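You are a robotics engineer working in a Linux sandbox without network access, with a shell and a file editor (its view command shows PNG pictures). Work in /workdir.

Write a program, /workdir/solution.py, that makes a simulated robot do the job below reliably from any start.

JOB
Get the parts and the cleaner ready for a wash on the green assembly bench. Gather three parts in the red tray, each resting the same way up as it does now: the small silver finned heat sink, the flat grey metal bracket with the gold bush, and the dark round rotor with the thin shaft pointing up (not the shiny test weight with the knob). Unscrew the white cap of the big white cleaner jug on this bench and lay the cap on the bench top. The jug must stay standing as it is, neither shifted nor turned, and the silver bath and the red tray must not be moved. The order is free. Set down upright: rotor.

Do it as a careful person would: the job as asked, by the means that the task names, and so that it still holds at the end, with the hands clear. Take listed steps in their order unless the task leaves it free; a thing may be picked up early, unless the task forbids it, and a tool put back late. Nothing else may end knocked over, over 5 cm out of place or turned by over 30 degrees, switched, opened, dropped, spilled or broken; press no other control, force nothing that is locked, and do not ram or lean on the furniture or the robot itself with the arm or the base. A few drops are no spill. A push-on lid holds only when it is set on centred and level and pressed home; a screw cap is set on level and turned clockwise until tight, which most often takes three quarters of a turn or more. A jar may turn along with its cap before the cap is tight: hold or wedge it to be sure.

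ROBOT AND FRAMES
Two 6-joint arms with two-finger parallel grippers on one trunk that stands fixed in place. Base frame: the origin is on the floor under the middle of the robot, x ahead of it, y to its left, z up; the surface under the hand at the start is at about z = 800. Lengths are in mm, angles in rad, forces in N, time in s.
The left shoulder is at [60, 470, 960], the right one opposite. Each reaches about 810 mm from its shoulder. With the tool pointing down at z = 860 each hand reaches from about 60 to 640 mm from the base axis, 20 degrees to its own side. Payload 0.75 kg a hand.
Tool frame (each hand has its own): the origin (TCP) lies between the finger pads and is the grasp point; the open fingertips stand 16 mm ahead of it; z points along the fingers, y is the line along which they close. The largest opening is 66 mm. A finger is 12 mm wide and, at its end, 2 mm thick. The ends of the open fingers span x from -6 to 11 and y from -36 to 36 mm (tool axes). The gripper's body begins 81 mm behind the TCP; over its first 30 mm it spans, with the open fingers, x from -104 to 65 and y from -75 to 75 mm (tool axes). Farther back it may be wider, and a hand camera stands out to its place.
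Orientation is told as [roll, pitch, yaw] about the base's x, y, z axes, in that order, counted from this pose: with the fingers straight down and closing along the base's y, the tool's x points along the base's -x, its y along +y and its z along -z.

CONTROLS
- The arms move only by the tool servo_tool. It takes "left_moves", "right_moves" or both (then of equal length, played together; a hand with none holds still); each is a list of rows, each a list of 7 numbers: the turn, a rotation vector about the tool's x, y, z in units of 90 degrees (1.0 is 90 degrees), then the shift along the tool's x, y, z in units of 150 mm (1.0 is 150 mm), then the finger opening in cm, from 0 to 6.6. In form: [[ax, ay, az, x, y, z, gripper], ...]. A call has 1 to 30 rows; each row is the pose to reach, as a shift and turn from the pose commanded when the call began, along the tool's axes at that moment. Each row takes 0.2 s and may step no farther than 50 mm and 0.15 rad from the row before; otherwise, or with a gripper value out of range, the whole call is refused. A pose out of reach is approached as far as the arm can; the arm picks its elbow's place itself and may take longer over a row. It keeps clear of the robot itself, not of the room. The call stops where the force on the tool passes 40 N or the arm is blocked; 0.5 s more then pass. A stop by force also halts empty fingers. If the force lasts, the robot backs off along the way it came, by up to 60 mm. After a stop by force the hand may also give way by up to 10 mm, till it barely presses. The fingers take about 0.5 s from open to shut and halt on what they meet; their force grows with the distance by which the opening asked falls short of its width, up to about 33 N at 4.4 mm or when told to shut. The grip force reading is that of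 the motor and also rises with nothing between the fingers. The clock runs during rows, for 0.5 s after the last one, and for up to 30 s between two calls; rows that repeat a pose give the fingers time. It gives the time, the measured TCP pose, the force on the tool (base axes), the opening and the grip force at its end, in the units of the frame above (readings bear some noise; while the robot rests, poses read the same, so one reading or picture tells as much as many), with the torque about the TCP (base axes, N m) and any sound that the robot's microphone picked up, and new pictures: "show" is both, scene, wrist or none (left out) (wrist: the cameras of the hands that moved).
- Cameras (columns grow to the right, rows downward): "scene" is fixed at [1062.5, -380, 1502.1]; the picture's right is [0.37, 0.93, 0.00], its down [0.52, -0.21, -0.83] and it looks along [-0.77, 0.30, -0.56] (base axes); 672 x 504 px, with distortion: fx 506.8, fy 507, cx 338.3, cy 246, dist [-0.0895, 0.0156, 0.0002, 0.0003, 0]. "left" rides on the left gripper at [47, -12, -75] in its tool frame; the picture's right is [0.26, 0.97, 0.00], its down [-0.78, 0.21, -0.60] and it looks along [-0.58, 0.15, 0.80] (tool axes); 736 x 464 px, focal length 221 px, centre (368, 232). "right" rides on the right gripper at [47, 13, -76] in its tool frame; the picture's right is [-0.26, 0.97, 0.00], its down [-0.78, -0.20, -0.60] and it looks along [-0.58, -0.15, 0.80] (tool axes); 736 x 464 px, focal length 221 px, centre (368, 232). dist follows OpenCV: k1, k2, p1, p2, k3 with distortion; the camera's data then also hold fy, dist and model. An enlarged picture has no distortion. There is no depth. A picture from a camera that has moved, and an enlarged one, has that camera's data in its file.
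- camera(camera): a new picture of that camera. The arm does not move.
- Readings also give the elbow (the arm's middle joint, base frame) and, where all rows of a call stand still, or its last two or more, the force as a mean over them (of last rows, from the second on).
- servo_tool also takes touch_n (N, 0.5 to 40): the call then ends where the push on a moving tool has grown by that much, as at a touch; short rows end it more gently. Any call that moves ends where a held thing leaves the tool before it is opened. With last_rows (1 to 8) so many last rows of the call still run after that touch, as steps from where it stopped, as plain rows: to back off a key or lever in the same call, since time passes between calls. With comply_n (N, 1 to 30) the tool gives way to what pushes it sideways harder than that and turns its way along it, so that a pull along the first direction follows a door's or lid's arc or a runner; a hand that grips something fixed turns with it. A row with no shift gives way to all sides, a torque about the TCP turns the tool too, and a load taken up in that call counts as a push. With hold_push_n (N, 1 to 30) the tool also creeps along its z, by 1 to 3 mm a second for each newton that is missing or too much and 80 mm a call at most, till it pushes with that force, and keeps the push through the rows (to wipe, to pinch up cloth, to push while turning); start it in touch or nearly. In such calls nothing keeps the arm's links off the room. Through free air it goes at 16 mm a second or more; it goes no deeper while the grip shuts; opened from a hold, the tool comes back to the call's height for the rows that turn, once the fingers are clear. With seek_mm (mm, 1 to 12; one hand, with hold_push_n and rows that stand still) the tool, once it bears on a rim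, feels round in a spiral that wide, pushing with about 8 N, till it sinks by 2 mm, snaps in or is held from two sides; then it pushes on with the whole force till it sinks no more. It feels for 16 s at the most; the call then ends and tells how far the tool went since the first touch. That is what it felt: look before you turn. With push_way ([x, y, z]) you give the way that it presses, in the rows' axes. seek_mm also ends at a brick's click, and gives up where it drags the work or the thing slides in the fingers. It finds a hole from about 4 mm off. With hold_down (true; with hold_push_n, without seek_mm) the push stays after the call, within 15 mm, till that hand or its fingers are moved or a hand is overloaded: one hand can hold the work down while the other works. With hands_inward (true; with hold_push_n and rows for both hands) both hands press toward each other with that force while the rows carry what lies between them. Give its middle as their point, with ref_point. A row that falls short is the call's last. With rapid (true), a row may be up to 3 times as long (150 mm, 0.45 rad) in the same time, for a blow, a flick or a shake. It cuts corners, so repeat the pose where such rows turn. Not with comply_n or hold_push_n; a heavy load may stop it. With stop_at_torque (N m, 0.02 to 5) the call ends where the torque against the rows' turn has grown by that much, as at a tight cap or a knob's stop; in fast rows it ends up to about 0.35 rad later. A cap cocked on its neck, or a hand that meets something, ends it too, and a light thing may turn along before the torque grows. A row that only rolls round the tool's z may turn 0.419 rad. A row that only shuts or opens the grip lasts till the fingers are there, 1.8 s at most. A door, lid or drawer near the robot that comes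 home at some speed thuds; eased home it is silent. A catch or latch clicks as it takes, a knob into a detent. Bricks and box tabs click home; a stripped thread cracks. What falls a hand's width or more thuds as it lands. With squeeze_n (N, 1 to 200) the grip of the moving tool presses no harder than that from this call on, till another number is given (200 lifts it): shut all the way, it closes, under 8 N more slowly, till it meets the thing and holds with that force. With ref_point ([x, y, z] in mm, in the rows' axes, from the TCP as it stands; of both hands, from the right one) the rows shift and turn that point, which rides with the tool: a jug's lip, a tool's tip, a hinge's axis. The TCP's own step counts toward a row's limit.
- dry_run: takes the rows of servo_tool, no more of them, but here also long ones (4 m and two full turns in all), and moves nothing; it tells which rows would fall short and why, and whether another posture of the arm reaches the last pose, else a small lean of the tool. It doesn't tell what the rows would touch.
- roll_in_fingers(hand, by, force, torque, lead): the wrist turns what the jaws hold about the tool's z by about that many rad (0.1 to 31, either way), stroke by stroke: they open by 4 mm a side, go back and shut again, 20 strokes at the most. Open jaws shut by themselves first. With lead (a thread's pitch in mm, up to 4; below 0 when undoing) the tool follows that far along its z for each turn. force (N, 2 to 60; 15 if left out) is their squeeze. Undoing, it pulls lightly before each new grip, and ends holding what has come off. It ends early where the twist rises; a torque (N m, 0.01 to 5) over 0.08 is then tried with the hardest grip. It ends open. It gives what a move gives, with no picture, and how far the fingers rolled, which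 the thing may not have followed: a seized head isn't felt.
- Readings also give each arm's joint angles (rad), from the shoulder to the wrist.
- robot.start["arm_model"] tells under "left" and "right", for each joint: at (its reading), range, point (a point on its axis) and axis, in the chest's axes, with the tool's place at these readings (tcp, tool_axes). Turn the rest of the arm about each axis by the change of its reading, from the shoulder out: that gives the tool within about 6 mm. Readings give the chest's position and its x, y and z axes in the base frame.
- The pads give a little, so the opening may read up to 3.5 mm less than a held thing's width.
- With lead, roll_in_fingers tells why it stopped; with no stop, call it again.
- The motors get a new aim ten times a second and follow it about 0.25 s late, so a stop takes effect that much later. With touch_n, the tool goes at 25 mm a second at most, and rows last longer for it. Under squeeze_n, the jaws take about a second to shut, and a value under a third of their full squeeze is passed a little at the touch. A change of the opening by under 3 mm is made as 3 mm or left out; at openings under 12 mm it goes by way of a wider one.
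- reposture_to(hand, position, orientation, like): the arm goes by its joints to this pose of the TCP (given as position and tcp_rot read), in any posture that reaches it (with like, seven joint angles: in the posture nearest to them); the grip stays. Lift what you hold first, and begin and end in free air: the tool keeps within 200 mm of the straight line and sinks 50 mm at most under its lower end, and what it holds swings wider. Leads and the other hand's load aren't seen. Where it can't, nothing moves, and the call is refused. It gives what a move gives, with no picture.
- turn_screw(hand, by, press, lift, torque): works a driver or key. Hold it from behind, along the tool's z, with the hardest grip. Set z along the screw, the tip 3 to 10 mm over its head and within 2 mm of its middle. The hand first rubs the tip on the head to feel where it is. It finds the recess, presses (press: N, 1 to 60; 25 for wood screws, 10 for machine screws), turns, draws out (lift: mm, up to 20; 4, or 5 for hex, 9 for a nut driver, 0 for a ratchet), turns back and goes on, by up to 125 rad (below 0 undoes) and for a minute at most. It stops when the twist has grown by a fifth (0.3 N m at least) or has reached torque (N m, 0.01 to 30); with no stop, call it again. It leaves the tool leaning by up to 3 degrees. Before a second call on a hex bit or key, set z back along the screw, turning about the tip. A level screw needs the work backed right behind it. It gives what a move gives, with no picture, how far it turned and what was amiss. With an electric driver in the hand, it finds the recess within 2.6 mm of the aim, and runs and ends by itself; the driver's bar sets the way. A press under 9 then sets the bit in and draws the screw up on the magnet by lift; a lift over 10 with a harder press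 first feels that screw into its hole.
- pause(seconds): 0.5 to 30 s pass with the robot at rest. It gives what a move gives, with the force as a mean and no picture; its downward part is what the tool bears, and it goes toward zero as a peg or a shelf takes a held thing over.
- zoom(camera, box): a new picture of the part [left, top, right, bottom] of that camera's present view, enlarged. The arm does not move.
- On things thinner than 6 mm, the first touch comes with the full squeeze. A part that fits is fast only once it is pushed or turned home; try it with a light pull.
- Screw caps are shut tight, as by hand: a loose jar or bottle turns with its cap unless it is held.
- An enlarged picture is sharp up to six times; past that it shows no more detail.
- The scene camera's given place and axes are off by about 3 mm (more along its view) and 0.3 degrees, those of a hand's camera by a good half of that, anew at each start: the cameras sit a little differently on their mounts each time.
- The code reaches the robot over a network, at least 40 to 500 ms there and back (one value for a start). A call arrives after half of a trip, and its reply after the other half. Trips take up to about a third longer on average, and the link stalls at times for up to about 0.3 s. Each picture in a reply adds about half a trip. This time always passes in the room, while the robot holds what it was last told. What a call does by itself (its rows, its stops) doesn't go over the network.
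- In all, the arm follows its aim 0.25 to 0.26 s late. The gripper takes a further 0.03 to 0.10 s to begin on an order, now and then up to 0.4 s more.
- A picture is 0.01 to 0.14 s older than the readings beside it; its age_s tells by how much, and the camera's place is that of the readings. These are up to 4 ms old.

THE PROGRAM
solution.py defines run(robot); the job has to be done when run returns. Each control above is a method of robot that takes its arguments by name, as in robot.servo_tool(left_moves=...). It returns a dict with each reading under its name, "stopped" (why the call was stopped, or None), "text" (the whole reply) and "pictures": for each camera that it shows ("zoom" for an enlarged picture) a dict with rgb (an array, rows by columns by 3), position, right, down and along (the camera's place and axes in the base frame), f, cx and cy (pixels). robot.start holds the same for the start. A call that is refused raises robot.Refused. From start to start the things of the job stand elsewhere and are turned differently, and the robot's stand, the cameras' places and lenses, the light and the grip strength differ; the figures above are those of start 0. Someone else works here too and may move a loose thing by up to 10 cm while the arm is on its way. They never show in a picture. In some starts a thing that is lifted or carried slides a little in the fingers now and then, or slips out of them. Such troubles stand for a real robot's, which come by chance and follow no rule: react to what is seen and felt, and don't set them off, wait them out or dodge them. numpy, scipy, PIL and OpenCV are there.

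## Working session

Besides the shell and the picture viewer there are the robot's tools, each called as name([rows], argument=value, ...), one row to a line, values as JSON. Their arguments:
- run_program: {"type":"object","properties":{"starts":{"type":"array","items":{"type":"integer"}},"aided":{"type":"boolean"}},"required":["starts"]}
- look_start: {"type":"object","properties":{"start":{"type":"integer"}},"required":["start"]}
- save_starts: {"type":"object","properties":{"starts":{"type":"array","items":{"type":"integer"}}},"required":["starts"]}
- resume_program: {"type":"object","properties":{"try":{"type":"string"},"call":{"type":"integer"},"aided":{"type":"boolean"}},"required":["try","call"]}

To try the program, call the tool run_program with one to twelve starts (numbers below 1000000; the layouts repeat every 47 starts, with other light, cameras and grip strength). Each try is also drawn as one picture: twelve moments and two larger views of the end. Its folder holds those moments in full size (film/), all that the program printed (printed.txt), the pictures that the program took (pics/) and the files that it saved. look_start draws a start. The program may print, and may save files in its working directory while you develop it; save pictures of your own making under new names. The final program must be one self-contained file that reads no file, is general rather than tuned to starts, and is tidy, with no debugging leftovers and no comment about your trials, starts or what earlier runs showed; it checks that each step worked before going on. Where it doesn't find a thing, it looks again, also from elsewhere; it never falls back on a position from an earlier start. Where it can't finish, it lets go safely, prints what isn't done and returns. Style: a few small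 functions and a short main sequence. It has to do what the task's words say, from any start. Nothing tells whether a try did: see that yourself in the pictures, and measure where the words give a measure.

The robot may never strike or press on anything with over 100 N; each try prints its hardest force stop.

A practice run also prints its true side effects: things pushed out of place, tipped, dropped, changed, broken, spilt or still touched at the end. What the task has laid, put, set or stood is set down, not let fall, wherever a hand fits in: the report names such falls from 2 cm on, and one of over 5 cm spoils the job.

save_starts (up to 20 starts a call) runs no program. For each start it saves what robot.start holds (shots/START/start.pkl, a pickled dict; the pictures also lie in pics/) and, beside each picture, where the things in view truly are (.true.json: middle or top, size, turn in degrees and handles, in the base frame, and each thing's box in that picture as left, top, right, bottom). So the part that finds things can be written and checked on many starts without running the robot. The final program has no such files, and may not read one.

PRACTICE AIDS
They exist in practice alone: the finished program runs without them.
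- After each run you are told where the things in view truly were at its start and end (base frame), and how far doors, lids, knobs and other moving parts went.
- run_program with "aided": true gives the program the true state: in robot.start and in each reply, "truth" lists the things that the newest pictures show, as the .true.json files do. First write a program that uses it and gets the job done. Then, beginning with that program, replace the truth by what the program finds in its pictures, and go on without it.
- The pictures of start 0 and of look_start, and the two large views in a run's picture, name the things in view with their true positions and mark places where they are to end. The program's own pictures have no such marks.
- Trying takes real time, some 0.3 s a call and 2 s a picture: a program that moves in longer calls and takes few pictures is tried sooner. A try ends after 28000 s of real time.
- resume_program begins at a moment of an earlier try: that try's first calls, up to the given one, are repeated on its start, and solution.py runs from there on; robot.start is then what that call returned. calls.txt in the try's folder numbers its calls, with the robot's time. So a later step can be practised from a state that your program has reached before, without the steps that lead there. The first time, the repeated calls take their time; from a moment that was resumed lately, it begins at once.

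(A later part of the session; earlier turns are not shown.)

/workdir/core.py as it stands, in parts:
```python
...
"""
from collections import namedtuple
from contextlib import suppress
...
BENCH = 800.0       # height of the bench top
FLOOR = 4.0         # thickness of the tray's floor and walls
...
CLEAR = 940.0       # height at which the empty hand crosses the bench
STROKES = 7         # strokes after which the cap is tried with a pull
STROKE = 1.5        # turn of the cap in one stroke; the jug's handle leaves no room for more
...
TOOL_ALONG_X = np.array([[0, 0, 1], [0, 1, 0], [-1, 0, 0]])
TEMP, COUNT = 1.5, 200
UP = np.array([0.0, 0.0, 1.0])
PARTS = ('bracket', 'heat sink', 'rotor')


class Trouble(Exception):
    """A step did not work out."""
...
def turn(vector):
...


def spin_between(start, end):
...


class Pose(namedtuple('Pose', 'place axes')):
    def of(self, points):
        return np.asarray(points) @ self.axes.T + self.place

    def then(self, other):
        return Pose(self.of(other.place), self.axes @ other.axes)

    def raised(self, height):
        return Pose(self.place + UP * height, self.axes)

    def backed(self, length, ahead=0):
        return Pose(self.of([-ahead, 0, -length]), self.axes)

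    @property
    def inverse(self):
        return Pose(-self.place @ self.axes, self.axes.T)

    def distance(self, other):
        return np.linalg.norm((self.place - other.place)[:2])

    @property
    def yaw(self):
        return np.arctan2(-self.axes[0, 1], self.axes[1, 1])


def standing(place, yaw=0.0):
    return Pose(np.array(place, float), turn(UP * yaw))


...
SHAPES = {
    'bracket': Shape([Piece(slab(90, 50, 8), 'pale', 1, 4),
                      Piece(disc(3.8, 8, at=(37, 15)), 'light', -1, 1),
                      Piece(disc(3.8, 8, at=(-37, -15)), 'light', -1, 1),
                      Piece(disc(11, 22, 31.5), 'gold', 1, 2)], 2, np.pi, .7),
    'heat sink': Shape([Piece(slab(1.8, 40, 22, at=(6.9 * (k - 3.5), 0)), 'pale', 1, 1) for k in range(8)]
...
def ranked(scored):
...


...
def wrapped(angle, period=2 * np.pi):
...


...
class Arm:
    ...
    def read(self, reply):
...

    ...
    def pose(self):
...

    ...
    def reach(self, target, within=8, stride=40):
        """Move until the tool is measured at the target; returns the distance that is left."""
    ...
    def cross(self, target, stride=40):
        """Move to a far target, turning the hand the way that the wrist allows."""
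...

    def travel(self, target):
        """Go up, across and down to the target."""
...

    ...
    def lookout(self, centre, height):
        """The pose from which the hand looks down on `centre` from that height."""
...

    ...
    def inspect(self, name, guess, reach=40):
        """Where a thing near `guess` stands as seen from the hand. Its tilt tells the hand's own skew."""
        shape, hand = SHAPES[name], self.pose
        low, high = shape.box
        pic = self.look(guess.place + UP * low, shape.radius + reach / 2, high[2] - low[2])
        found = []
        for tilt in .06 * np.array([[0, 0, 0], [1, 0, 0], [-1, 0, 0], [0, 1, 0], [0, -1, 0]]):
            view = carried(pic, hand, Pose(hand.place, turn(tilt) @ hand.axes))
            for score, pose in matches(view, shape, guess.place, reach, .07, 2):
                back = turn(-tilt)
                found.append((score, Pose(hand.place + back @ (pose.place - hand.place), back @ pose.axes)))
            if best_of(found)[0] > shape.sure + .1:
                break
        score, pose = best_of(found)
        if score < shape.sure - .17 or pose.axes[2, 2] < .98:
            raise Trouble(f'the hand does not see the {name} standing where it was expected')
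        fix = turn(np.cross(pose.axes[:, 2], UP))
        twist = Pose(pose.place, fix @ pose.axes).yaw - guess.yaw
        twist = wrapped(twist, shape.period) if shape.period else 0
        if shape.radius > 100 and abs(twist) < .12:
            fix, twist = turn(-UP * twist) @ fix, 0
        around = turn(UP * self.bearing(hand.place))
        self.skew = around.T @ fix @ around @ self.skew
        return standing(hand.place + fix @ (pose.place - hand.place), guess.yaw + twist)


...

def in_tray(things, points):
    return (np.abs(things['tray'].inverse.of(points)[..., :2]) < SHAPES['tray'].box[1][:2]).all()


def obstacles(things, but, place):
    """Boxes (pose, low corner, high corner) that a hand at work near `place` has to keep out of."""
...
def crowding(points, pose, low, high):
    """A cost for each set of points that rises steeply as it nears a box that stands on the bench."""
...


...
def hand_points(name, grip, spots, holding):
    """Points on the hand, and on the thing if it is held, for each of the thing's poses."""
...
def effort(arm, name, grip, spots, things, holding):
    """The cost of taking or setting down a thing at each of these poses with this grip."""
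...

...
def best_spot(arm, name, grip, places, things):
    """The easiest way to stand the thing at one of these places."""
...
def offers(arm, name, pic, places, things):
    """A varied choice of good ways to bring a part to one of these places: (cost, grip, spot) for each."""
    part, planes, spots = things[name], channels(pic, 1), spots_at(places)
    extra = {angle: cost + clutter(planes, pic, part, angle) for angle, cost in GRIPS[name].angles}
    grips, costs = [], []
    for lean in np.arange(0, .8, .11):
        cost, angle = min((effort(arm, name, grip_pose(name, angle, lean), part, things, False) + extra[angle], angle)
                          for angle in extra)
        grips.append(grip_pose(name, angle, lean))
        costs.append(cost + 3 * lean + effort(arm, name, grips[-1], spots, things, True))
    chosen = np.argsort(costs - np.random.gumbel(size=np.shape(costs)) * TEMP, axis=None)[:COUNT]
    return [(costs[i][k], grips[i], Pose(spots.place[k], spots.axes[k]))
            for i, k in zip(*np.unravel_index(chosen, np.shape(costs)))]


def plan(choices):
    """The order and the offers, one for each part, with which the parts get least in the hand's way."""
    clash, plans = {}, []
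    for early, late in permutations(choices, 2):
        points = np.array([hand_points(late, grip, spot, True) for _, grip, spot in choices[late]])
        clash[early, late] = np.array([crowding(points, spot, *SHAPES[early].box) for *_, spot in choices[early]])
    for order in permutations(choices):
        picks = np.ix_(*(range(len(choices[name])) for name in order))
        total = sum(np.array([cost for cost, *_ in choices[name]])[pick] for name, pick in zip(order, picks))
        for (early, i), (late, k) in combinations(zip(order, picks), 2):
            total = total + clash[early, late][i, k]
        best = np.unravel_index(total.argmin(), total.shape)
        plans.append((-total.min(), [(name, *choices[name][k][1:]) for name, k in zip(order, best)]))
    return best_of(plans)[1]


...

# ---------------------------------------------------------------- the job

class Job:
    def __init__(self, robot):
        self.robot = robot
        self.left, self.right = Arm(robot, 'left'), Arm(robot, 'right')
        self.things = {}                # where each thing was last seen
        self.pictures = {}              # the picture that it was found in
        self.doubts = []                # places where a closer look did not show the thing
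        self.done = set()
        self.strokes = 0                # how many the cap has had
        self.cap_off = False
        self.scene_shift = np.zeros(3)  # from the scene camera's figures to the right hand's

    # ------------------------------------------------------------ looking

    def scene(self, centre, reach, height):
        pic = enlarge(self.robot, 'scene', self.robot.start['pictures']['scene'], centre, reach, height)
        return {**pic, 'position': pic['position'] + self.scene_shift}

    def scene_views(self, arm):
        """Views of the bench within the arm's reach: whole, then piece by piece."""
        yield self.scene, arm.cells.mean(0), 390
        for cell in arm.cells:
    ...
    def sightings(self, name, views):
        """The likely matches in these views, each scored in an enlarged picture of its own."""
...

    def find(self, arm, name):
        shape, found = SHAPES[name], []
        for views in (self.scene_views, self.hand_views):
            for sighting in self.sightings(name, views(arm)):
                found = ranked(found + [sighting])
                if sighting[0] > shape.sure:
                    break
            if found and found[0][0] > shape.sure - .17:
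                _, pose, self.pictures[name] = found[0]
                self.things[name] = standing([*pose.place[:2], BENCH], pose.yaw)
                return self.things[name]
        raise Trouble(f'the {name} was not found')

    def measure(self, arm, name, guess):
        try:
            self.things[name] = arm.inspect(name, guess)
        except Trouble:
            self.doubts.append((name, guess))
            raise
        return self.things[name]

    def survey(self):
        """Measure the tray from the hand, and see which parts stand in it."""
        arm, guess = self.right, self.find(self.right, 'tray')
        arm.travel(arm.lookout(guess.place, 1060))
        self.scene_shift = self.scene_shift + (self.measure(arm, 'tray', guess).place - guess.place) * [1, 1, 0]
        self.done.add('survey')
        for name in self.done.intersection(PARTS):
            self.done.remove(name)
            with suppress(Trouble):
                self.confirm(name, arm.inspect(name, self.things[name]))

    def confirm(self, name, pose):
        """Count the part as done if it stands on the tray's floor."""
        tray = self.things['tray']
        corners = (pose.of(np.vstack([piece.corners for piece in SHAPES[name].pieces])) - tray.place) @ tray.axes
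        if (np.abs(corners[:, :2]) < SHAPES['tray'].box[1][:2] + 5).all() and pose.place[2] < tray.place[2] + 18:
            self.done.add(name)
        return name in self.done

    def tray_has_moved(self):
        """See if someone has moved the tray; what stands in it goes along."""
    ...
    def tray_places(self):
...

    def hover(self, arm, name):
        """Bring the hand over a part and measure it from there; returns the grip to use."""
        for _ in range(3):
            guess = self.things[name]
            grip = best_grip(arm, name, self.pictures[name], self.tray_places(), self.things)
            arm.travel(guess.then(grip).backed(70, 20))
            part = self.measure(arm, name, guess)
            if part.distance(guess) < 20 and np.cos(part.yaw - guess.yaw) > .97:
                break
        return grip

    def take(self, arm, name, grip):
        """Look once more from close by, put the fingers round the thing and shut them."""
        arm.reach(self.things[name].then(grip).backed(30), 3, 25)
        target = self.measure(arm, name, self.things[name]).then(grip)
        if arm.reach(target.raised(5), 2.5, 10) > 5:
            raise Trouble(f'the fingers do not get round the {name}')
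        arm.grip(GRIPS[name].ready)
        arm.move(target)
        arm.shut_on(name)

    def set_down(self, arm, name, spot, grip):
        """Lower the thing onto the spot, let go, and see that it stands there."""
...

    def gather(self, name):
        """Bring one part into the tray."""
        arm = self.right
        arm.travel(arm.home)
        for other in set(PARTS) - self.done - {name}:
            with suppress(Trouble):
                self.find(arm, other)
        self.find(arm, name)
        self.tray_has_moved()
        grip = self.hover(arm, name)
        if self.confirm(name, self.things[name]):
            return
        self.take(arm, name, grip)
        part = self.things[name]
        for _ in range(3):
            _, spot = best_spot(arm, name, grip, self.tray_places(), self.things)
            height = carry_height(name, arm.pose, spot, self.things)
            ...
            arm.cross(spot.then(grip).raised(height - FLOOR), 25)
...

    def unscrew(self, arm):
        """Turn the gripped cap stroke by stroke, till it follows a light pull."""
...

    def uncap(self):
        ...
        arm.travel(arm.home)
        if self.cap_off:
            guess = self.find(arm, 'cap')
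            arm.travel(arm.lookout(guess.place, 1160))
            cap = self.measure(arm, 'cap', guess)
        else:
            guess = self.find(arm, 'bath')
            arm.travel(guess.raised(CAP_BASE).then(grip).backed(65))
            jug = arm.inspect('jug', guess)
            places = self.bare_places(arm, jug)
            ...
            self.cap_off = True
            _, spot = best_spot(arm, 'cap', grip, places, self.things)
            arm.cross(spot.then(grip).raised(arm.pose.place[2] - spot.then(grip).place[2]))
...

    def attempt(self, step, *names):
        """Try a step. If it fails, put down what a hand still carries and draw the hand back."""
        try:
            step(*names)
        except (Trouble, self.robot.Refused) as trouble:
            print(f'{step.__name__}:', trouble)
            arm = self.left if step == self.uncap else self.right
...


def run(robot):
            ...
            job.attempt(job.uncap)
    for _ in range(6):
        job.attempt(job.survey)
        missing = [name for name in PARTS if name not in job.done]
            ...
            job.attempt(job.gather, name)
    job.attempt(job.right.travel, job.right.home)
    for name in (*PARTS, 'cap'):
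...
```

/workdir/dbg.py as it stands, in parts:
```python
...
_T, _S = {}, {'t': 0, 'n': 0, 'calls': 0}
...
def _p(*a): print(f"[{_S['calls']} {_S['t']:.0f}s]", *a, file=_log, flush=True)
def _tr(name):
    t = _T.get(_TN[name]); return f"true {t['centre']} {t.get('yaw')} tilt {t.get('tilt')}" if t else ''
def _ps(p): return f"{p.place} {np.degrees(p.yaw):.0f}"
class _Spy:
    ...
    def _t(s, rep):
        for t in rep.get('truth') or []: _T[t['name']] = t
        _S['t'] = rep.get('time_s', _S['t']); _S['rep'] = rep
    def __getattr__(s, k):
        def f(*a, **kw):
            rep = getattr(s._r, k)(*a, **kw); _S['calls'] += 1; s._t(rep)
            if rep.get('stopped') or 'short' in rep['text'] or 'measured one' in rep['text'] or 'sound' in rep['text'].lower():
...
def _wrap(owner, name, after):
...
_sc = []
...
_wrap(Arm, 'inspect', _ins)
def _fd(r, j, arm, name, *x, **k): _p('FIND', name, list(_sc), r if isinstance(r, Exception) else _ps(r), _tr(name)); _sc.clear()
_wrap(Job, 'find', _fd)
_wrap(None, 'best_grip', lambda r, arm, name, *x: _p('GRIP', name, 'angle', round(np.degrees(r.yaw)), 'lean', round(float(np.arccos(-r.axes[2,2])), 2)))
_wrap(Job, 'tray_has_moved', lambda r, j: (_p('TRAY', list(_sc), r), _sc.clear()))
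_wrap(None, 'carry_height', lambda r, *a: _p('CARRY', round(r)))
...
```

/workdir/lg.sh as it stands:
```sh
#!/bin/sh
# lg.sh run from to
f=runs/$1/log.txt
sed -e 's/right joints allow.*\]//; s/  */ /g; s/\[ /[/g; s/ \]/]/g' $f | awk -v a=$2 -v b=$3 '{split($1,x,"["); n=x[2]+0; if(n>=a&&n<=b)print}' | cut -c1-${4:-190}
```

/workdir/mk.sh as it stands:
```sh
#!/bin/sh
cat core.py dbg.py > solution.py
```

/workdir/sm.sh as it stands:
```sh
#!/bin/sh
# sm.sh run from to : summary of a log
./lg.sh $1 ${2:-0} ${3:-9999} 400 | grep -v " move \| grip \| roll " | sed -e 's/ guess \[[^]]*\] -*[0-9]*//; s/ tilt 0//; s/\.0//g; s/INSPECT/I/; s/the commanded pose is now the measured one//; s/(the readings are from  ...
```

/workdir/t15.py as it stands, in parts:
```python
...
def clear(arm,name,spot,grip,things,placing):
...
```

```bash
cd /workdir; python - <<'E'
s=open('core.py').read()
s=s.replace("TEMP, COUNT = 1.5, 200\n","")
s=s.replace("np.random.gumbel(size=np.shape(costs)) * TEMP, axis=None)[:COUNT]","DICE.gumbel(0, 1.5, np.shape(costs)), axis=None)[:280]")
s=s.replace("PARTS = ('bracket', 'heat sink', 'rotor')\n","PARTS = ('bracket', 'heat sink', 'rotor')\nDICE = np.random.default_rng(0)\n")
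a=s.index("def plan(choices):"); b=s.index("# ---------------------------------------------------------------- the job")
s=s[:a]+'''def plans(choices):
    """For each order of the parts, the offers that get least in each other's way: their cost and the first step."""
    clash = {}
    for early, late in permutations(choices, 2):
        points = np.array([hand_points(late, grip, spot, True) for _, grip, spot in choices[late]])
        clash[early, late] = np.array([crowding(points, spot, *SHAPES[early].box) for *_, spot in choices[early]])
    for order in permutations(choices):
        picks = np.ix_(*(range(len(choices[name])) for name in order))
        total = sum(np.float32([cost for cost, *_ in choices[name]])[pick] for name, pick in zip(order, picks))
        for (early, i), (late, k) in combinations(zip(order, picks), 2):
            total += clash[early, late][i, k]
        first = np.unravel_index(total.argmin(), total.shape)[0]
        yield total.min(), order[0], *choices[order[0]][first][1:]


def carry_height(name, start, end, things):
    """How high a thing has to be lifted to pass over the tray's wall and the parts near its way."""
    tops = [BENCH + 24]
    for other in set(PARTS).intersection(things) - {name}:
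        corners = things[other].of(SHAPES[other].corners)
        apart = np.linalg.norm((corners[:, None] - np.linspace(start.place, end.place, 40))[..., :2], axis=-1)
        tops += list(corners[apart.min(1) < SHAPES[name].radius + 20, 2] - 4)
    return max(tops) + 30 - BENCH


'''+s[b:]
s=s.replace('''    @property
    def box(self):
        corners = np.vstack([piece.corners for piece in self.pieces])
        return corners.min(0), corners.max(0)

    @property
    def radius(self):
        return max(np.hypot(*piece.corners[:, :2].T).max() for piece in self.pieces)
''','''    @property
    def corners(self):
        return np.vstack([piece.corners for piece in self.pieces])

    @property
    def box(self):
        return self.corners.min(0), self.corners.max(0)

    @property
    def radius(self):
        return np.hypot(*self.corners[:, :2].T).max()
''')
# inspect: real tilts
s=s.replace('''        if score < shape.sure - .17 or pose.axes[2, 2] < .98:
            raise Trouble(f'the hand does not see the {name} standing where it was expected')
        fix = turn(np.cross(pose.axes[:, 2], UP))
        twist = Pose(pose.place, fix @ pose.axes).yaw - guess.yaw
        twist = wrapped(twist, shape.period) if shape.period else 0
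''','''        if score < shape.sure - .17 or pose.tilt > (.5 if name in PARTS else .2):
            raise Trouble(f'the hand does not see the {name} standing where it was expected')
        fix = turn(np.cross(pose.axes[:, 2], UP))
        twist = Pose(pose.place, fix @ pose.axes).yaw - guess.yaw
        twist = wrapped(twist, shape.period) if shape.period else 0
        if name in PARTS and pose.tilt > LEVEL:
            return Pose(pose.place, fix.T @ turn(UP * (guess.yaw + twist)))
''')
s=s.replace('''"""Where a thing near `guess` stands as seen from the hand. Its tilt tells the hand's own skew."""''','''"""Where a thing near `guess` stands as seen from the hand. A slight tilt is put down to the hand's own skew."""''')
s=s.replace('''        return np.arctan2(-self.axes[0, 1], self.axes[1, 1])
''','''        return np.arctan2(-self.axes[0, 1], self.axes[1, 1])

    @property
    def tilt(self):
        return np.arccos(min(self.axes[2, 2], 1))
''')
s=s.replace("STROKES = 7 ","LEVEL = 0.13        # a part that seems tilted by less than this stands flat\nSTROKES = 7 ")
a=s.index("    def find(self, arm, name):"); b=s.index("    def measure(self, arm, name, guess):")
s=s[:a]+'''    def sees(self, name, views):
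        """Go through the views till the thing is seen for sure; failing that, a fair match will do."""
        shape, found = SHAPES[name], []
        for sighting in self.sightings(name, views):
            found = ranked(found + [sighting])
            if sighting[0] > shape.sure:
                break
        if not found or found[0][0] < shape.sure - .17:
            return False
        _, pose, self.pictures[name] = found[0]
        self.things[name] = standing([*pose.place[:2], BENCH], pose.yaw)
        return True

    def find(self, arm, *names):
        """Those of the things that the scene camera shows; if it shows none, the hand looks for them."""
        arm.travel(arm.home)
        for views in (self.scene_views, self.hand_views):
            found = [name for name in names if self.sees(name, views(arm))]
            if found:
                return found
        raise Trouble(f'not found: {", ".join(names)}')

'''+s[b:]
s=s.replace('''        arm, guess = self.right, self.find(self.right, 'tray')
''','''        self.find(self.right, 'tray')
        arm, guess = self.right, self.things['tray']
''')
a=s.index("        tray = self.things['tray']\n        corners = (pose.of"); b=s.index("            self.done.add(name)\n        return name in self.done")
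s=s[:a]+'''        on_floor = pose.tilt < .2 and pose.place[2] < self.things['tray'].place[2] + 18
        if on_floor and in_tray(self.things, pose.of(SHAPES[name].corners), 5):
'''+s[b:]
s=s.replace('''def in_tray(things, points):
    return (np.abs(things['tray'].inverse.of(points)[..., :2]) < SHAPES['tray'].box[1][:2]).all()''','''def in_tray(things, points, margin=0):
    return (np.abs(things['tray'].inverse.of(points)[..., :2]) < SHAPES['tray'].box[1][:2] + margin).all()''')
a=s.index("    def hover(self, arm, name):"); b=s.index("    def take(self, arm, name, grip):")
s=s[:a]+'''    def hover(self, arm, names):
        """Choose the part to take next and measure it from above; returns it with its grip and its spot in the tray."""
        for _ in range(3):
            choices = {name: offers(arm, name, self.pictures[name], self.tray_places(), self.things) for name in names}
            _, name, grip, spot = min(plans(choices), key=lambda plan: plan[0] + 4 * self.tries[plan[1]])
            guess = self.things[name]
            arm.travel(guess.then(grip).backed(70, 20))
            self.tries[name] += 1
            part = self.measure(arm, name, guess)
            if part.distance(guess) < 30 and np.linalg.norm(spin_between(guess.axes, part.axes)) < .25:
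                break
            self.tries[name] -= 1
        return name, grip, spot

'''+s[b:]
s=s.replace('''        target = self.measure(arm, name, self.things[name]).then(grip)
        if arm.reach''','''        part = self.measure(arm, name, self.things[name])
        target = part.then(grip)
        if effort(arm, name, grip, part, self.things, False) > 40 or arm.reach''')
a=s.index("    def gather(self, name):"); b=s.index("    def unscrew(self, arm):")
s=s[:a]+'''    def gather(self):
        """Bring the next part into the tray."""
        arm = self.right
        names = self.find(arm, *self.missing)
        self.tray_has_moved()
        name, grip, spot = self.hover(arm, names)
        if self.confirm(name, self.things[name]):
            return
        self.take(arm, name, grip)
        for _ in range(3):
            height = carry_height(name, arm.pose, spot, self.things)
            arm.reach(arm.pose.raised(self.things[name].then(grip).place[2] + height - arm.pose.place[2]), 6, 15)
            arm.cross(spot.then(grip).raised(height - FLOOR), 25)
            if not self.tray_has_moved():
                break
            spot = best_spot(arm, name, grip, self.tray_places(), self.things)
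        if not self.confirm(name, self.set_down(arm, name, spot, grip)):
            raise Trouble(f'the {name} is not in the tray')

'''+s[b:]
s=s.replace('''        arm.travel(arm.home)
        if self.cap_off:
            guess = self.find(arm, 'cap')
            arm.travel(arm.lookout(guess.place, 1160))
            cap = self.measure(arm, 'cap', guess)
        else:
            guess = self.find(arm, 'bath')
''','''        if self.cap_off:
            self.find(arm, 'cap')
            arm.travel(arm.lookout(self.things['cap'].place, 1160))
            cap = self.measure(arm, 'cap', self.things['cap'])
        else:
            self.find(arm, 'bath')
            guess = self.things['bath']
''')
s=s.replace("_, spot = best_spot(arm, 'cap'","spot = best_spot(arm, 'cap'")
s=s.replace('''        self.done = set()
''','''        self.done = set()
        self.tries = Counter()          # how often the hand has gone for each part
''')
s=s.replace("from collections import namedtuple","from collections import Counter, namedtuple")
s=s.replace('''    # ------------------------------------------------------------ looking
''','''    @property
    def missing(self):
        return [name for name in PARTS if name not in self.done]

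    # ------------------------------------------------------------ looking
''')
s=s.replace("        self.done.add('survey')\n","")
s=s.replace('''            step(*names)
        except''','''            step(*names)
            return True
        except''')
a=s.index("    for _ in range(6):\n        job.attempt(job.survey)"); b=s.index("    job.attempt(job.right.travel, job.right.home)")
s=s[:a]+'''    for _ in range(8):
        if job.attempt(job.survey):
            if not job.missing:
                break
            while job.missing and job.attempt(job.gather):
                pass
'''+s[b:]
open('core.py','w').write(s)

d=open('dbg.py').read()
a=d.index("def _fd("); b=d.index("_wrap(Job, 'tray_has_moved'")
d=d[:a]+'''def _fd(r, j, name, *x, **k): _p('FIND', name, list(_sc)[:12], r and _ps(j.things[name]), _tr(name)); _sc.clear()
_wrap(Job, 'sees', _fd)
def _clr(j, name, grip, spot, h): return round(min(12-4*np.log(crowding(hand_points(name, grip, spot, h), *b)) for b in obstacles(j.things, name, spot.place)))
def _hv(r, j, arm, names):
    if not isinstance(r, Exception): _p('PLAN', r[0], 'angle', round(np.degrees(r[1].yaw)), 'lean', round(float(np.arccos(-r[1].axes[2,2])), 2), 'spot', _ps(r[2]), 'clear', _clr(j, r[0], r[1], j.things[r[0]], False), _clr(j, *r, True))
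_wrap(Job, 'hover', _hv)
'''+d[b:]
d=d.replace("for t in rep.get('truth') or []: _T[t['name']] = t","""for t in rep.get('truth') or []:
            if t['name'] == 'tray' and t['centre'][1] > 400: continue
            o = _T.get(t['name'])
            if o and t['name'] in ('tray', 'cleaner jug', 'ultrasonic bath') and (np.linalg.norm(np.subtract(o['centre'], t['centre'])) > 1.5 or abs(wrapped(o['yaw'] - t['yaw'], 360)) > 1.5): _p('MOVED', t['name'], o['centre'], o['yaw'], t['centre'], t['yaw'])
            _T[t['name']] = t""")
d=d.replace("def _ps(p): return f\"{p.place} {np.degrees(p.yaw):.0f}\"","def _ps(p): return f\"{p.place} {np.degrees(p.yaw):.0f}\" + (f' TILT {np.degrees(p.tilt):.0f}' if p.tilt > .01 else '')")
open('dbg.py','w').write(d)
E
./mk.sh; python -c "import solution"; rm -f log.txt; python -m pyflakes core.py 2>&1 | head; sed -n '/^def run/,$p' core.py
```

```text
python3.13: No module named pyflakes
def run(robot):
    job = Job(robot)
    for _ in range(3):
        if 'cap' not in job.done:
            job.attempt(job.uncap)
    for _ in range(8):
        if job.attempt(job.survey):
            if not job.missing:
                break
            while job.missing and job.attempt(job.gather):
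                pass
    job.attempt(job.right.travel, job.right.home)
    for name in (*PARTS, 'cap'):
        if name not in job.done:
            print(f'Not done: the {name} is not known to be in its place.')
```

run_program(starts=[5,29,9,2,31,18], aided=true)

```text
start 5: the program ran to its end; ended at 209 s after 155 calls; force stops 0; side effects: none; picture: runs/022_start5/film.png
truly, at the start (base frame, mm): heat sink middle [468.0, -161.0, 811.0], turned -166.0 degrees; tray middle [511.0, 92.0, 811.0], turned 88.0 degrees; bracket middle [461.0, -340.0, 811.0], turned 16.0 degrees; magnet rotor middle [660.0, -95.0, 825.0], turned -25.0 degrees; cleaner jug middle [449.0, 314.0, 997.0], turned 0.0 degrees; assembly bench top top [704.0, 400.0, 800.0], turned -90.0 degrees; cleaner jug cap middle [404.0, 314.0, 1108.0], turned 0.0 degrees; ultrasonic bath middle [445.0, 318.0, 890.0], turned 0.0 degrees; bracket bush middle [461.0, -340.0, 823.0], slid to 0.0 (shut 0.0, open 8.0)
truly, at the end (base frame, mm): heat sink middle [475.0, 25.0, 815.0], turned -149.0 degrees; tray middle [512.0, 92.0, 811.0], turned 88.0 degrees; bracket middle [558.0, 42.0, 815.0], turned 85.0 degrees; magnet rotor middle [487.0, 111.0, 829.0], turned 5.0 degrees; cleaner jug middle [448.0, 314.0, 997.0], turned 0.0 degrees; assembly bench top top [704.0, 400.0, 800.0], turned -90.0 degrees; ultrasonic bath middle [445.0, 318.0, 890.0], turned 0.0 degrees; cleaner jug cap middle [397.0, 542.0, 811.0], turned -152.0 degrees
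truly, parts that move: bracket bush slides from 0 (shut) to 8 (open) mm: 0 at the start, 0 to 0 on the way, 0 at the end; control unit screw slides from 0 (shut) to 6 (open) mm: 0 at the start, 0 to 6 on the way, 0 at the end; control unit lid turns from 0 (shut) to 110 (open) degrees: -0 at the start, -0 to -0 on the way, -0 at the end; ultrasonic bath timer knob turns from 0 (shut) to 270 (open) degrees: 0 at the start, 0 to 0 on the way, 0 at the end; connector pin row slides from 0 (shut) to 6 (open) mm: 0 at the start, 0 to 0 on the way, 0 at the end; ultrasonic bath power button slides from 0 (shut) to 2 (open) mm: -0 at the start, -0 to -0 on the way, -0 at the end; control unit lid turns from 0 (shut) to 110 (open) degrees: -0 at the start, -0 to -0 on the way, -0 at the end; control unit lid turns from 0 (shut) to 110 (open) degrees: -0 at the start, -0 to -0 on the way, -0 at the end

start 29: the program ran to its end; ended at 272 s after 196 calls; force stops 0; side effects: none; picture: runs/022_start29/film.png
truly, at the start (base frame, mm): heat sink middle [374.0, -226.0, 811.0], turned -123.0 degrees; tray middle [481.0, 123.0, 811.0], turned -175.0 degrees; bracket middle [616.0, -267.0, 811.0], turned 154.0 degrees; magnet rotor middle [520.0, -50.0, 825.0], turned 23.0 degrees; cleaner jug middle [449.0, 366.0, 997.0], turned 0.0 degrees; assembly bench top top [704.0, 450.0, 800.0], turned -90.0 degrees; cleaner jug cap middle [404.0, 366.0, 1108.0], turned 0.0 degrees; ultrasonic bath middle [445.0, 370.0, 890.0], turned 0.0 degrees; ultrasonic bath timer knob middle [479.0, 273.0, 832.0], turned to 0.0 degrees (shut 0.0, open 270.0)
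truly, at the end (base frame, mm): heat sink middle [421.0, 84.0, 815.0], turned -120.0 degrees; tray middle [481.0, 123.0, 811.0], turned -175.0 degrees; bracket middle [513.0, 105.0, 815.0], turned -135.0 degrees; magnet rotor middle [417.0, 150.0, 829.0], turned 27.0 degrees; cleaner jug middle [449.0, 367.0, 997.0], turned 0.0 degrees; assembly bench top top [704.0, 450.0, 800.0], turned -90.0 degrees; ultrasonic bath middle [445.0, 370.0, 890.0], turned 0.0 degrees; ultrasonic bath timer knob middle [479.0, 273.0, 832.0], turned to 0.0 degrees (shut 0.0, open 270.0)
truly, parts that move: ultrasonic bath timer knob turns from 0 (shut) to 270 (open) degrees: 0 at the start, 0 to 0 on the way, 0 at the end; ultrasonic bath power button slides from 0 (shut) to 2 (open) mm: -0 at the start, -0 to -0 on the way, -0 at the end; control unit screw slides from 0 (shut) to 6 (open) mm: 0 at the start, 0 to 6 on the way, 6 at the end; control unit lid turns from 0 (shut) to 110 (open) degrees: -0 at the start, -0 to -0 on the way, -0 at the end; control unit lid turns from 0 (shut) to 110 (open) degrees: -0 at the start, -0 to -0 on the way, -0 at the end; control unit lid turns from 0 (shut) to 110 (open) degrees: -0 at the start, -0 to -0 on the way, -0 at the end; bracket bush slides from 0 (shut) to 8 (open) mm: 0 at the start, 0 to 0 on the way, 0 at the end; connector pin row slides from 0 (shut) to 6 (open) mm: 0 at the start, 0 to 0 on the way, 0 at the end
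gather: stopped in row 5 (right hand): the held thing left the tool; the commanded pose is now the measured one

start 9: the program ran to its end; ended at 418 s after 282 calls; force stops 4, the hardest at 52 N; side effects: none; picture: runs/022_start9/film.png
truly, at the start (base frame, mm): heat sink middle [578.0, -320.0, 811.0], turned 88.0 degrees; tray middle [507.0, 18.0, 811.0], turned -140.0 degrees; bracket middle [667.0, -349.0, 811.0], turned 53.0 degrees; magnet rotor middle [737.0, -191.0, 825.0], turned 38.0 degrees; cleaner jug middle [499.0, 288.0, 997.0], turned 0.0 degrees; assembly bench top top [754.0, 500.0, 800.0], turned -90.0 degrees; cleaner jug cap middle [454.0, 288.0, 1108.0], turned 0.0 degrees; ultrasonic bath middle [495.0, 292.0, 890.0], turned 0.0 degrees
truly, at the end (base frame, mm): heat sink middle [439.0, -32.0, 815.0], turned 135.0 degrees; tray middle [508.0, 16.0, 811.0], turned -140.0 degrees; bracket middle [510.0, 37.0, 815.0], turned 44.0 degrees; magnet rotor middle [576.0, 17.0, 829.0], turned 53.0 degrees; cleaner jug middle [499.0, 290.0, 997.0], turned -1.0 degrees; assembly bench top top [754.0, 500.0, 800.0], turned -90.0 degrees; cleaner jug cap middle [448.0, 519.0, 811.0], turned -139.0 degrees; ultrasonic bath middle [495.0, 292.0, 890.0], turned 0.0 degrees
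truly, parts that move: ultrasonic bath timer knob turns from 0 (shut) to 270 (open) degrees: 0 at the start, 0 to 0 on the way, 0 at the end; ultrasonic bath power button slides from 0 (shut) to 2 (open) mm: -0 at the start, -0 to -0 on the way, -0 at the end; control unit screw slides from 0 (shut) to 6 (open) mm: 0 at the start, 0 to 6 on the way, 6 at the end; control unit lid turns from 0 (shut) to 110 (open) degrees: -0 at the start, -0 to -0 on the way, -0 at the end; control unit lid turns from 0 (shut) to 110 (open) degrees: -0 at the start, -0 to -0 on the way, -0 at the end; control unit lid turns from 0 (shut) to 110 (open) degrees: -0 at the start, -0 to -0 on the way, -0 at the end; bracket bush slides from 0 (shut) to 8 (open) mm: 0 at the start, 0 to 0 on the way, 0 at the end; connector pin row slides from 0 (shut) to 6 (open) mm: 0 at the start, 0 to 0 on the way, 0 at the end
gather: stopped in row 3 (right hand): the force on the tool passed its limit at 40 N (the readings are from after the stop); the commanded pose is now the measured one
gather: stopped in row 5 (right hand): the held thing left the tool; the commanded pose is now the measured one

start 2: the program ran to its end; ended at 214 s after 157 calls; force stops 0; side effects: none; picture: runs/022_start2/film.png
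truly, at the start (base frame, mm): heat sink middle [475.0, -199.0, 811.0], turned -139.0 degrees; tray middle [521.0, 9.0, 811.0], turned 169.0 degrees; bracket middle [610.0, -345.0, 811.0], turned 44.0 degrees; magnet rotor middle [686.0, -156.0, 825.0], turned 35.0 degrees; cleaner jug middle [499.0, 294.0, 997.0], turned 0.0 degrees; assembly bench top top [754.0, 500.0, 800.0], turned -90.0 degrees; cleaner jug cap middle [454.0, 295.0, 1108.0], turned 0.0 degrees; ultrasonic bath middle [495.0, 298.0, 890.0], turned 0.0 degrees
truly, at the end (base frame, mm): heat sink middle [536.0, -29.0, 815.0], turned -134.0 degrees; tray middle [521.0, 9.0, 811.0], turned 168.0 degrees; bracket middle [474.0, 18.0, 815.0], turned 44.0 degrees; magnet rotor middle [588.0, 12.0, 829.0], turned 65.0 degrees; cleaner jug middle [499.0, 295.0, 997.0], turned 0.0 degrees; assembly bench top top [754.0, 500.0, 800.0], turned -90.0 degrees; ultrasonic bath middle [495.0, 298.0, 890.0], turned 0.0 degrees; cleaner jug cap middle [460.0, 525.0, 811.0], turned -158.0 degrees
truly, parts that move: ultrasonic bath timer knob turns from 0 (shut) to 270 (open) degrees: 0 at the start, 0 to 0 on the way, 0 at the end; ultrasonic bath power button slides from 0 (shut) to 2 (open) mm: -0 at the start, -0 to -0 on the way, -0 at the end; control unit screw slides from 0 (shut) to 6 (open) mm: 0 at the start, 0 to 6 on the way, 6 at the end; control unit lid turns from 0 (shut) to 110 (open) degrees: -0 at the start, -0 to -0 on the way, -0 at the end; control unit lid turns from 0 (shut) to 110 (open) degrees: -0 at the start, -0 to -0 on the way, -0 at the end; control unit lid turns from 0 (shut) to 110 (open) degrees: -0 at the start, -0 to -0 on the way, -0 at the end; bracket bush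 slides from 0 (shut) to 8 (open) mm: 0 at the start, 0 to 0 on the way, 0 at the end; connector pin row slides from 0 (shut) to 6 (open) mm: 0 at the start, 0 to 0 on the way, 0 at the end

start 31: the program ran to its end; ended at 214 s after 159 calls; force stops 0; side effects: none; picture: runs/022_start31/film.png
truly, at the start (base frame, mm): heat sink middle [489.0, -155.0, 811.0], turned 159.0 degrees; tray middle [453.0, 82.0, 811.0], turned -171.0 degrees; bracket middle [570.0, -272.0, 811.0], turned -79.0 degrees; magnet rotor middle [612.0, -73.0, 825.0], turned -122.0 degrees; cleaner jug middle [449.0, 346.0, 997.0], turned 0.0 degrees; assembly bench top top [704.0, 550.0, 800.0], turned -90.0 degrees; cleaner jug cap middle [404.0, 346.0, 1108.0], turned 0.0 degrees; ultrasonic bath middle [445.0, 350.0, 890.0], turned 0.0 degrees; ultrasonic bath timer knob middle [479.0, 253.0, 832.0], turned to 0.0 degrees (shut 0.0, open 270.0)
truly, at the end (base frame, mm): heat sink middle [411.0, 46.0, 815.0], turned -105.0 degrees; tray middle [449.0, 82.0, 811.0], turned -171.0 degrees; bracket middle [484.0, 85.0, 815.0], turned -120.0 degrees; magnet rotor middle [377.0, 106.0, 829.0], turned -76.0 degrees; cleaner jug middle [448.0, 346.0, 997.0], turned 0.0 degrees; assembly bench top top [704.0, 550.0, 800.0], turned -90.0 degrees; ultrasonic bath middle [445.0, 350.0, 890.0], turned 0.0 degrees; cleaner jug cap middle [400.0, 578.0, 811.0], turned -149.0 degrees; ultrasonic bath timer knob middle [479.0, 253.0, 832.0], turned to 0.0 degrees (shut 0.0, open 270.0)
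truly, parts that move: ultrasonic bath timer knob turns from 0 (shut) to 270 (open) degrees: 0 at the start, 0 to 0 on the way, 0 at the end; ultrasonic bath power button slides from 0 (shut) to 2 (open) mm: -0 at the start, -0 to -0 on the way, -0 at the end; control unit screw slides from 0 (shut) to 6 (open) mm: 0 at the start, 0 to 6 on the way, 6 at the end; control unit lid turns from 0 (shut) to 110 (open) degrees: -0 at the start, -0 to -0 on the way, -0 at the end; control unit lid turns from 0 (shut) to 110 (open) degrees: -0 at the start, -0 to -0 on the way, -0 at the end; control unit lid turns from 0 (shut) to 110 (open) degrees: -0 at the start, -0 to -0 on the way, -0 at the end; bracket bush slides from 0 (shut) to 8 (open) mm: 0 at the start, 0 to 0 on the way, 0 at the end; connector pin row slides from 0 (shut) to 6 (open) mm: 0 at the start, 0 to 0 on the way, 0 at the end

start 18: the program ran to its end; ended at 218 s after 168 calls; force stops 0; side effects: none; picture: runs/022_start18/film.png
truly, at the start (base frame, mm): heat sink middle [529.0, -343.0, 811.0], turned -71.0 degrees; tray middle [497.0, 7.0, 811.0], turned -11.0 degrees; bracket middle [660.0, -326.0, 811.0], turned -102.0 degrees; magnet rotor middle [678.0, -108.0, 825.0], turned -30.0 degrees; cleaner jug middle [499.0, 288.0, 997.0], turned 0.0 degrees; assembly bench top top [754.0, 400.0, 800.0], turned -90.0 degrees; cleaner jug cap middle [454.0, 289.0, 1108.0], turned 0.0 degrees; ultrasonic bath middle [495.0, 292.0, 890.0], turned 0.0 degrees
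truly, at the end (base frame, mm): heat sink middle [500.0, -21.0, 815.0], turned 60.0 degrees; tray middle [496.0, 8.0, 811.0], turned -11.0 degrees; bracket middle [439.0, 18.0, 815.0], turned -119.0 degrees; magnet rotor middle [552.0, 32.0, 829.0], turned -16.0 degrees; cleaner jug middle [499.0, 289.0, 997.0], turned 0.0 degrees; assembly bench top top [754.0, 400.0, 800.0], turned -90.0 degrees; cleaner jug cap middle [455.0, 508.0, 811.0], turned -164.0 degrees; ultrasonic bath middle [495.0, 292.0, 890.0], turned 0.0 degrees
truly, parts that move: ultrasonic bath timer knob turns from 0 (shut) to 270 (open) degrees: 0 at the start, 0 to 0 on the way, 0 at the end; ultrasonic bath power button slides from 0 (shut) to 2 (open) mm: -0 at the start, -0 to -0 on the way, -0 at the end; control unit screw slides from 0 (shut) to 6 (open) mm: 0 at the start, 0 to 6 on the way, 0 at the end; control unit lid turns from 0 (shut) to 110 (open) degrees: -0 at the start, -0 to -0 on the way, -0 at the end; control unit lid turns from 0 (shut) to 110 (open) degrees: -0 at the start, -0 to -0 on the way, -0 at the end; control unit lid turns from 0 (shut) to 110 (open) degrees: -0 at the start, -0 to -0 on the way, -0 at the end; bracket bush slides from 0 (shut) to 8 (open) mm: 0 at the start, 0 to 0 on the way, 0 at the end; connector pin row slides from 0 (shut) to 6 (open) mm: 0 at the start, 0 to 0 on the way, 0 at the end
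```

```bash
cd /workdir; ./sm.sh 022_start9 50 9999 130 | grep -v "TRAY\|FIND"; echo; ./sm.sh 022_start29 50 9999 130 | grep -v "TRAY\|FIND"; grep -h MOVED runs/022_start{31,2,18,5}/log.txt
```

```text
[58 95s] I 4 tray [0.95] [510.2 19.6 801.8] 40 true [507, 18, 811] -140 skew [2.4 1.4 -1.9]
[79 124s] I 5 rotor [0.73, 0.72, 0.73, 0.74, 0.72] [730.6 -181.6 803.6] 0 true [737, -191, 825] 38 skew [3.8 3.4 -2.]
[79 124s] PLAN rotor angle 15 lean 0.77 spot [461.5 30.8 805.8] 90 clear 33 10
[81 126s] I 6 rotor [0.67, 0.67, 0.68, 0.68, 0.68] [733.1 -178.7 802.3] 0 true [737, -191, 825] 38 skew [4.5 4.2 -2.]
[86 135s] CARRY 54
[88 138s] TEXT / stops so far: 1, the hardest at 40 N / stopped in row 4 (right hand): the force on the tool passed its limit at 4
[90 140s] TEXT / stops so far: 2, the hardest at 40 N / stopped in row 2 (right hand): the force on the tool passed its limit at 4
[91 142s] TEXT / stops so far: 3, the hardest at 52 N / stopped in row 3 (right hand): the force on the tool passed its limit at 5
[92 143s] TEXT / stops so far: 4, the hardest at 52 N / stopped in row 3 (right hand): the force on the tool passed its limit at 4
[92 143s] SAYS gather: stopped in row 3 (right hand): the force on the tool passed its limit at 40 N ; 
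[107 164s] I 7 tray [0.94] [501.6 19.4 801.7] 40 true [507, 18, 811] -140 skew [3.4 2.2 -2.]
[121 187s] I 8 heat sink [0.88] [576.8 -317.7 800.8] 89 true [578, -320, 811] 88 skew [2.9 2.4 -2.]
[121 187s] PLAN heat sink angle -90 lean 0.11 spot [434. -24.6 805.7] 135 clear 23 14
[123 189s] I 9 heat sink [0.86] [577.6 -316.6 800.] 90 true [578, -320, 811] 88 skew [3.5 3.2 -2.]
[128 196s] CARRY 54
[141 215s] I 10 heat sink [0.87] [435.1 -27.6 805.5] 135 true [438, -31, 815] 135 skew [3.3 4.1 -2.1]
[163 241s] I 11 bracket [0.68, 0.86] [661.8 -345.4 794.8] 53 true [667, -349, 811] 53 skew [4.1 1.2 -2.]
[163 241s] PLAN bracket angle 0 lean 0.77 spot [545. 30. 805.7] 75 clear 118 10
[166 245s] I 12 bracket [0.67, 0.68, 0.67, 0.67, 0.68] [662.2 -345.5 795.2] 54 true [667, -349, 811] 53 skew [3.6 1.3 -2.]
[170 251s] CARRY 54
[174 258s] TEXT / stops so far: 4, the hardest at 52 N / stopped in row 5 (right hand): the held thing left the tool; 
[174 258s] SAYS gather: stopped in row 5 (right hand): the held thing left the tool; 
[186 275s] I 13 tray [0.89] [517.5 29. 805.4] 40 true [507, 18, 811] -140 skew [2.7 -0.1 -2.]
[187 275s] I 14 heat sink [0.87] [431.5 -34.3 802.3] 135 true [438, -31, 815] 135 skew [3.2 4.1 -2.1]
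[210 305s] I 15 rotor [0.79, 0.79, 0.79, 0.8, 0.79] [696.4 -164.6 802.3] -0 true [703, -172, 825] 50 skew [3.7 3. -2.1]
[210 305s] PLAN rotor angle 30 lean 0.77 spot [567.5 32. 809.4] -0 clear 12 6
[212 308s] I 16 rotor [0.79, 0.77, 0.79, 0.79, 0.76] [697.6 -162.5 802.] -0 true [703, -172, 825] 50 skew [3.9 3.2 -2.1]
[217 316s] CARRY 54
[226 329s] MOVED tray [507, 18, 811] -140 [508, 16, 811] -140
[230 334s] I 17 rotor [0.83, 0.82, 0.82, 0.83, 0.82] [565.7 28.2 809.] -0 true [576, 17, 829] 53 skew [3.5 2.7 -2.1]
[242 355s] I 18 bracket [0.91] [649.3 -288. 796.9] 58 true [652, -291, 811] 59 skew [3.9 1.1 -2.]
[242 355s] PLAN bracket angle 0 lean 0.66 spot [504.6 44.2 809.4] 45 clear 180 10
[244 357s] I 19 bracket [0.81] [648.4 -287.8 796.7] 59 true [652, -291, 811] 59 skew [3.7 1.3 -2.]
[248 363s] CARRY 85
[260 381s] I 20 bracket [0.93] [503.4 45.3 808.7] 45 true [510, 37, 815] 44 skew [3.5 1.4 -2.]
[269 398s] I 21 heat sink [0.87] [437.5 -27.1 805.8] 135 true [439, -32, 815] 135 skew [3.2 2.9 -2.1]
[269 398s] PLAN heat sink angle -90 lean 0.22 spot [463. -30.4 809.4] 135 clear 3 14
[277 411s] I 22 tray [0.95] [504.7 18.2 802.] 40 true [508, 16, 811] -140 skew [3.2 2. -2.]
[278 411s] I 23 heat sink [0.86] [431.7 -36.1 802.3] 135 true [439, -32, 815] 135 skew [3. 4.4 -2.1]
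[279 411s] I 24 rotor [0.84, 0.84, 0.85, 0.85, 0.84] [566.8 17.2 806.4] -0 true [576, 17, 829] 53 skew [3.7 2.8 -2.]
[280 411s] I 25 bracket [0.93] [506.6 41.4 809.7] 44 true [510, 37, 815] 44 skew [3.7 1.4 -2.]
[282 418s] END

[58 83s] I 4 tray [0.94] [483.7 118.7 798.] 4 true [481, 123, 811] -175 skew [2. 0. -3.3]
[70 101s] I 5 rotor [0.84, 0.83, 0.84, 0.84, 0.83] [523.2 -58. 801.] -0 true [520, -50, 825] 23 skew [1.7 2. -3.3]
[70 101s] PLAN rotor angle 60 lean 0.77 spot [421.5 143.9 802.] -0 clear 65 7
[72 104s] I 6 rotor [0.82, 0.8, 0.82, 0.82, 0.81] [524.5 -57.4 800.3] -0 true [520, -50, 825] 23 skew [1.8 2.3 -3.3]
[78 112s] CARRY 54
[89 125s] I 7 rotor [0.79, 0.78, 0.8, 0.8, 0.78] [421.6 141.4 802.6] -0 true [417, 150, 829] 27 skew [2.3 1.3 -3.3]
[100 143s] I 8 heat sink [0.86] [376.2 -229.4 795.8] 56 true [374, -226, 811] -123 skew [1.3 3. -3.3]
[100 143s] PLAN heat sink angle 0 lean 0.55 spot [427. 74.2 802.] 90 clear 114 9
[104 147s] I 9 heat sink [0.86] [380. -226.8 796.3] 56 true [374, -226, 811] -123 skew [1.2 2.6 -3.3]
[108 153s] CARRY 54
[109 155s] TEXT / stopped in row 5 (right hand): the held thing left the tool; 
[109 155s] SAYS gather: stopped in row 5 (right hand): the held thing left the tool; 
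[120 169s] I 10 tray [0.94] [484. 118.8 799.3] 4 true [481, 123, 811] -175 skew [2.1 -0.1 -3.2]
[121 169s] I 11 rotor [0.78, 0.78, 0.79, 0.78, 0.78] [417.2 137.9 801.6] -0 true [417, 150, 829] 27 skew [1.7 1.1 -3.3]
[131 184s] I 12 bracket [0.84] [614. -272.5 798.9] 152 true [616, -267, 811] 154 skew [1.6 -2.7 -3.2]
[131 184s] PLAN bracket angle 180 lean 0.77 spot [515.5 101.2 803.3] -135 clear 96 8
[134 187s] I 13 bracket [0.75, 0.75, 0.75, 0.75, 0.75] [614.4 -272.8 798.5] 152 true [616, -267, 811] 154 skew [1.6 -2.6 -3.2]
[138 193s] CARRY 54
[152 212s] I 14 bracket [0.84] [515.2 99. 804.1] -136 true [513, 105, 815] -135 skew [2.4 -0.5 -3.2]
[162 228s] I 15 heat sink [0.86] [393.2 -226.2 797.8] 81 true [391, -224, 811] -98 skew [-0.1 3.6 -3.3]
[162 228s] PLAN heat sink angle 0 lean 0.55 spot [426.5 84.2 803.3] 60 clear 203 7
[165 231s] I 16 heat sink [0.86] [395. -222.6 797.] 81 true [391, -224, 811] -98 skew [-0.4 3.7 -3.3]
[169 236s] CARRY 54
[182 253s] I 17 heat sink [0.85] [425. 78.8 798.5] 61 true [421, 84, 815] -120 skew [0.7 2.6 -3.3]
[191 266s] I 18 tray [0.94] [483.8 118.6 798.8] 4 true [481, 123, 811] -175 skew [2.1 -0. -3.2]
[192 266s] I 19 rotor [0.78, 0.78, 0.78, 0.78, 0.78] [417.8 138.3 801.6] -0 true [417, 150, 829] 27 skew [1.6 1. -3.2]
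[193 266s] I 20 bracket [0.91] [512.3 99.9 807.] -135 true [513, 105, 815] -135 skew [2.4 -0.3 -3.2]
[194 266s] I 21 heat sink [0.86] [418.5 79.6 786.8] 59 true [421, 84, 815] -120 skew [2.6 2.6 -3.2]
[196 272s] END
[114 156s] MOVED tray [453.0, 82.0, 811.0] -171.0 [449.0, 82.0, 811.0] -171.0
```

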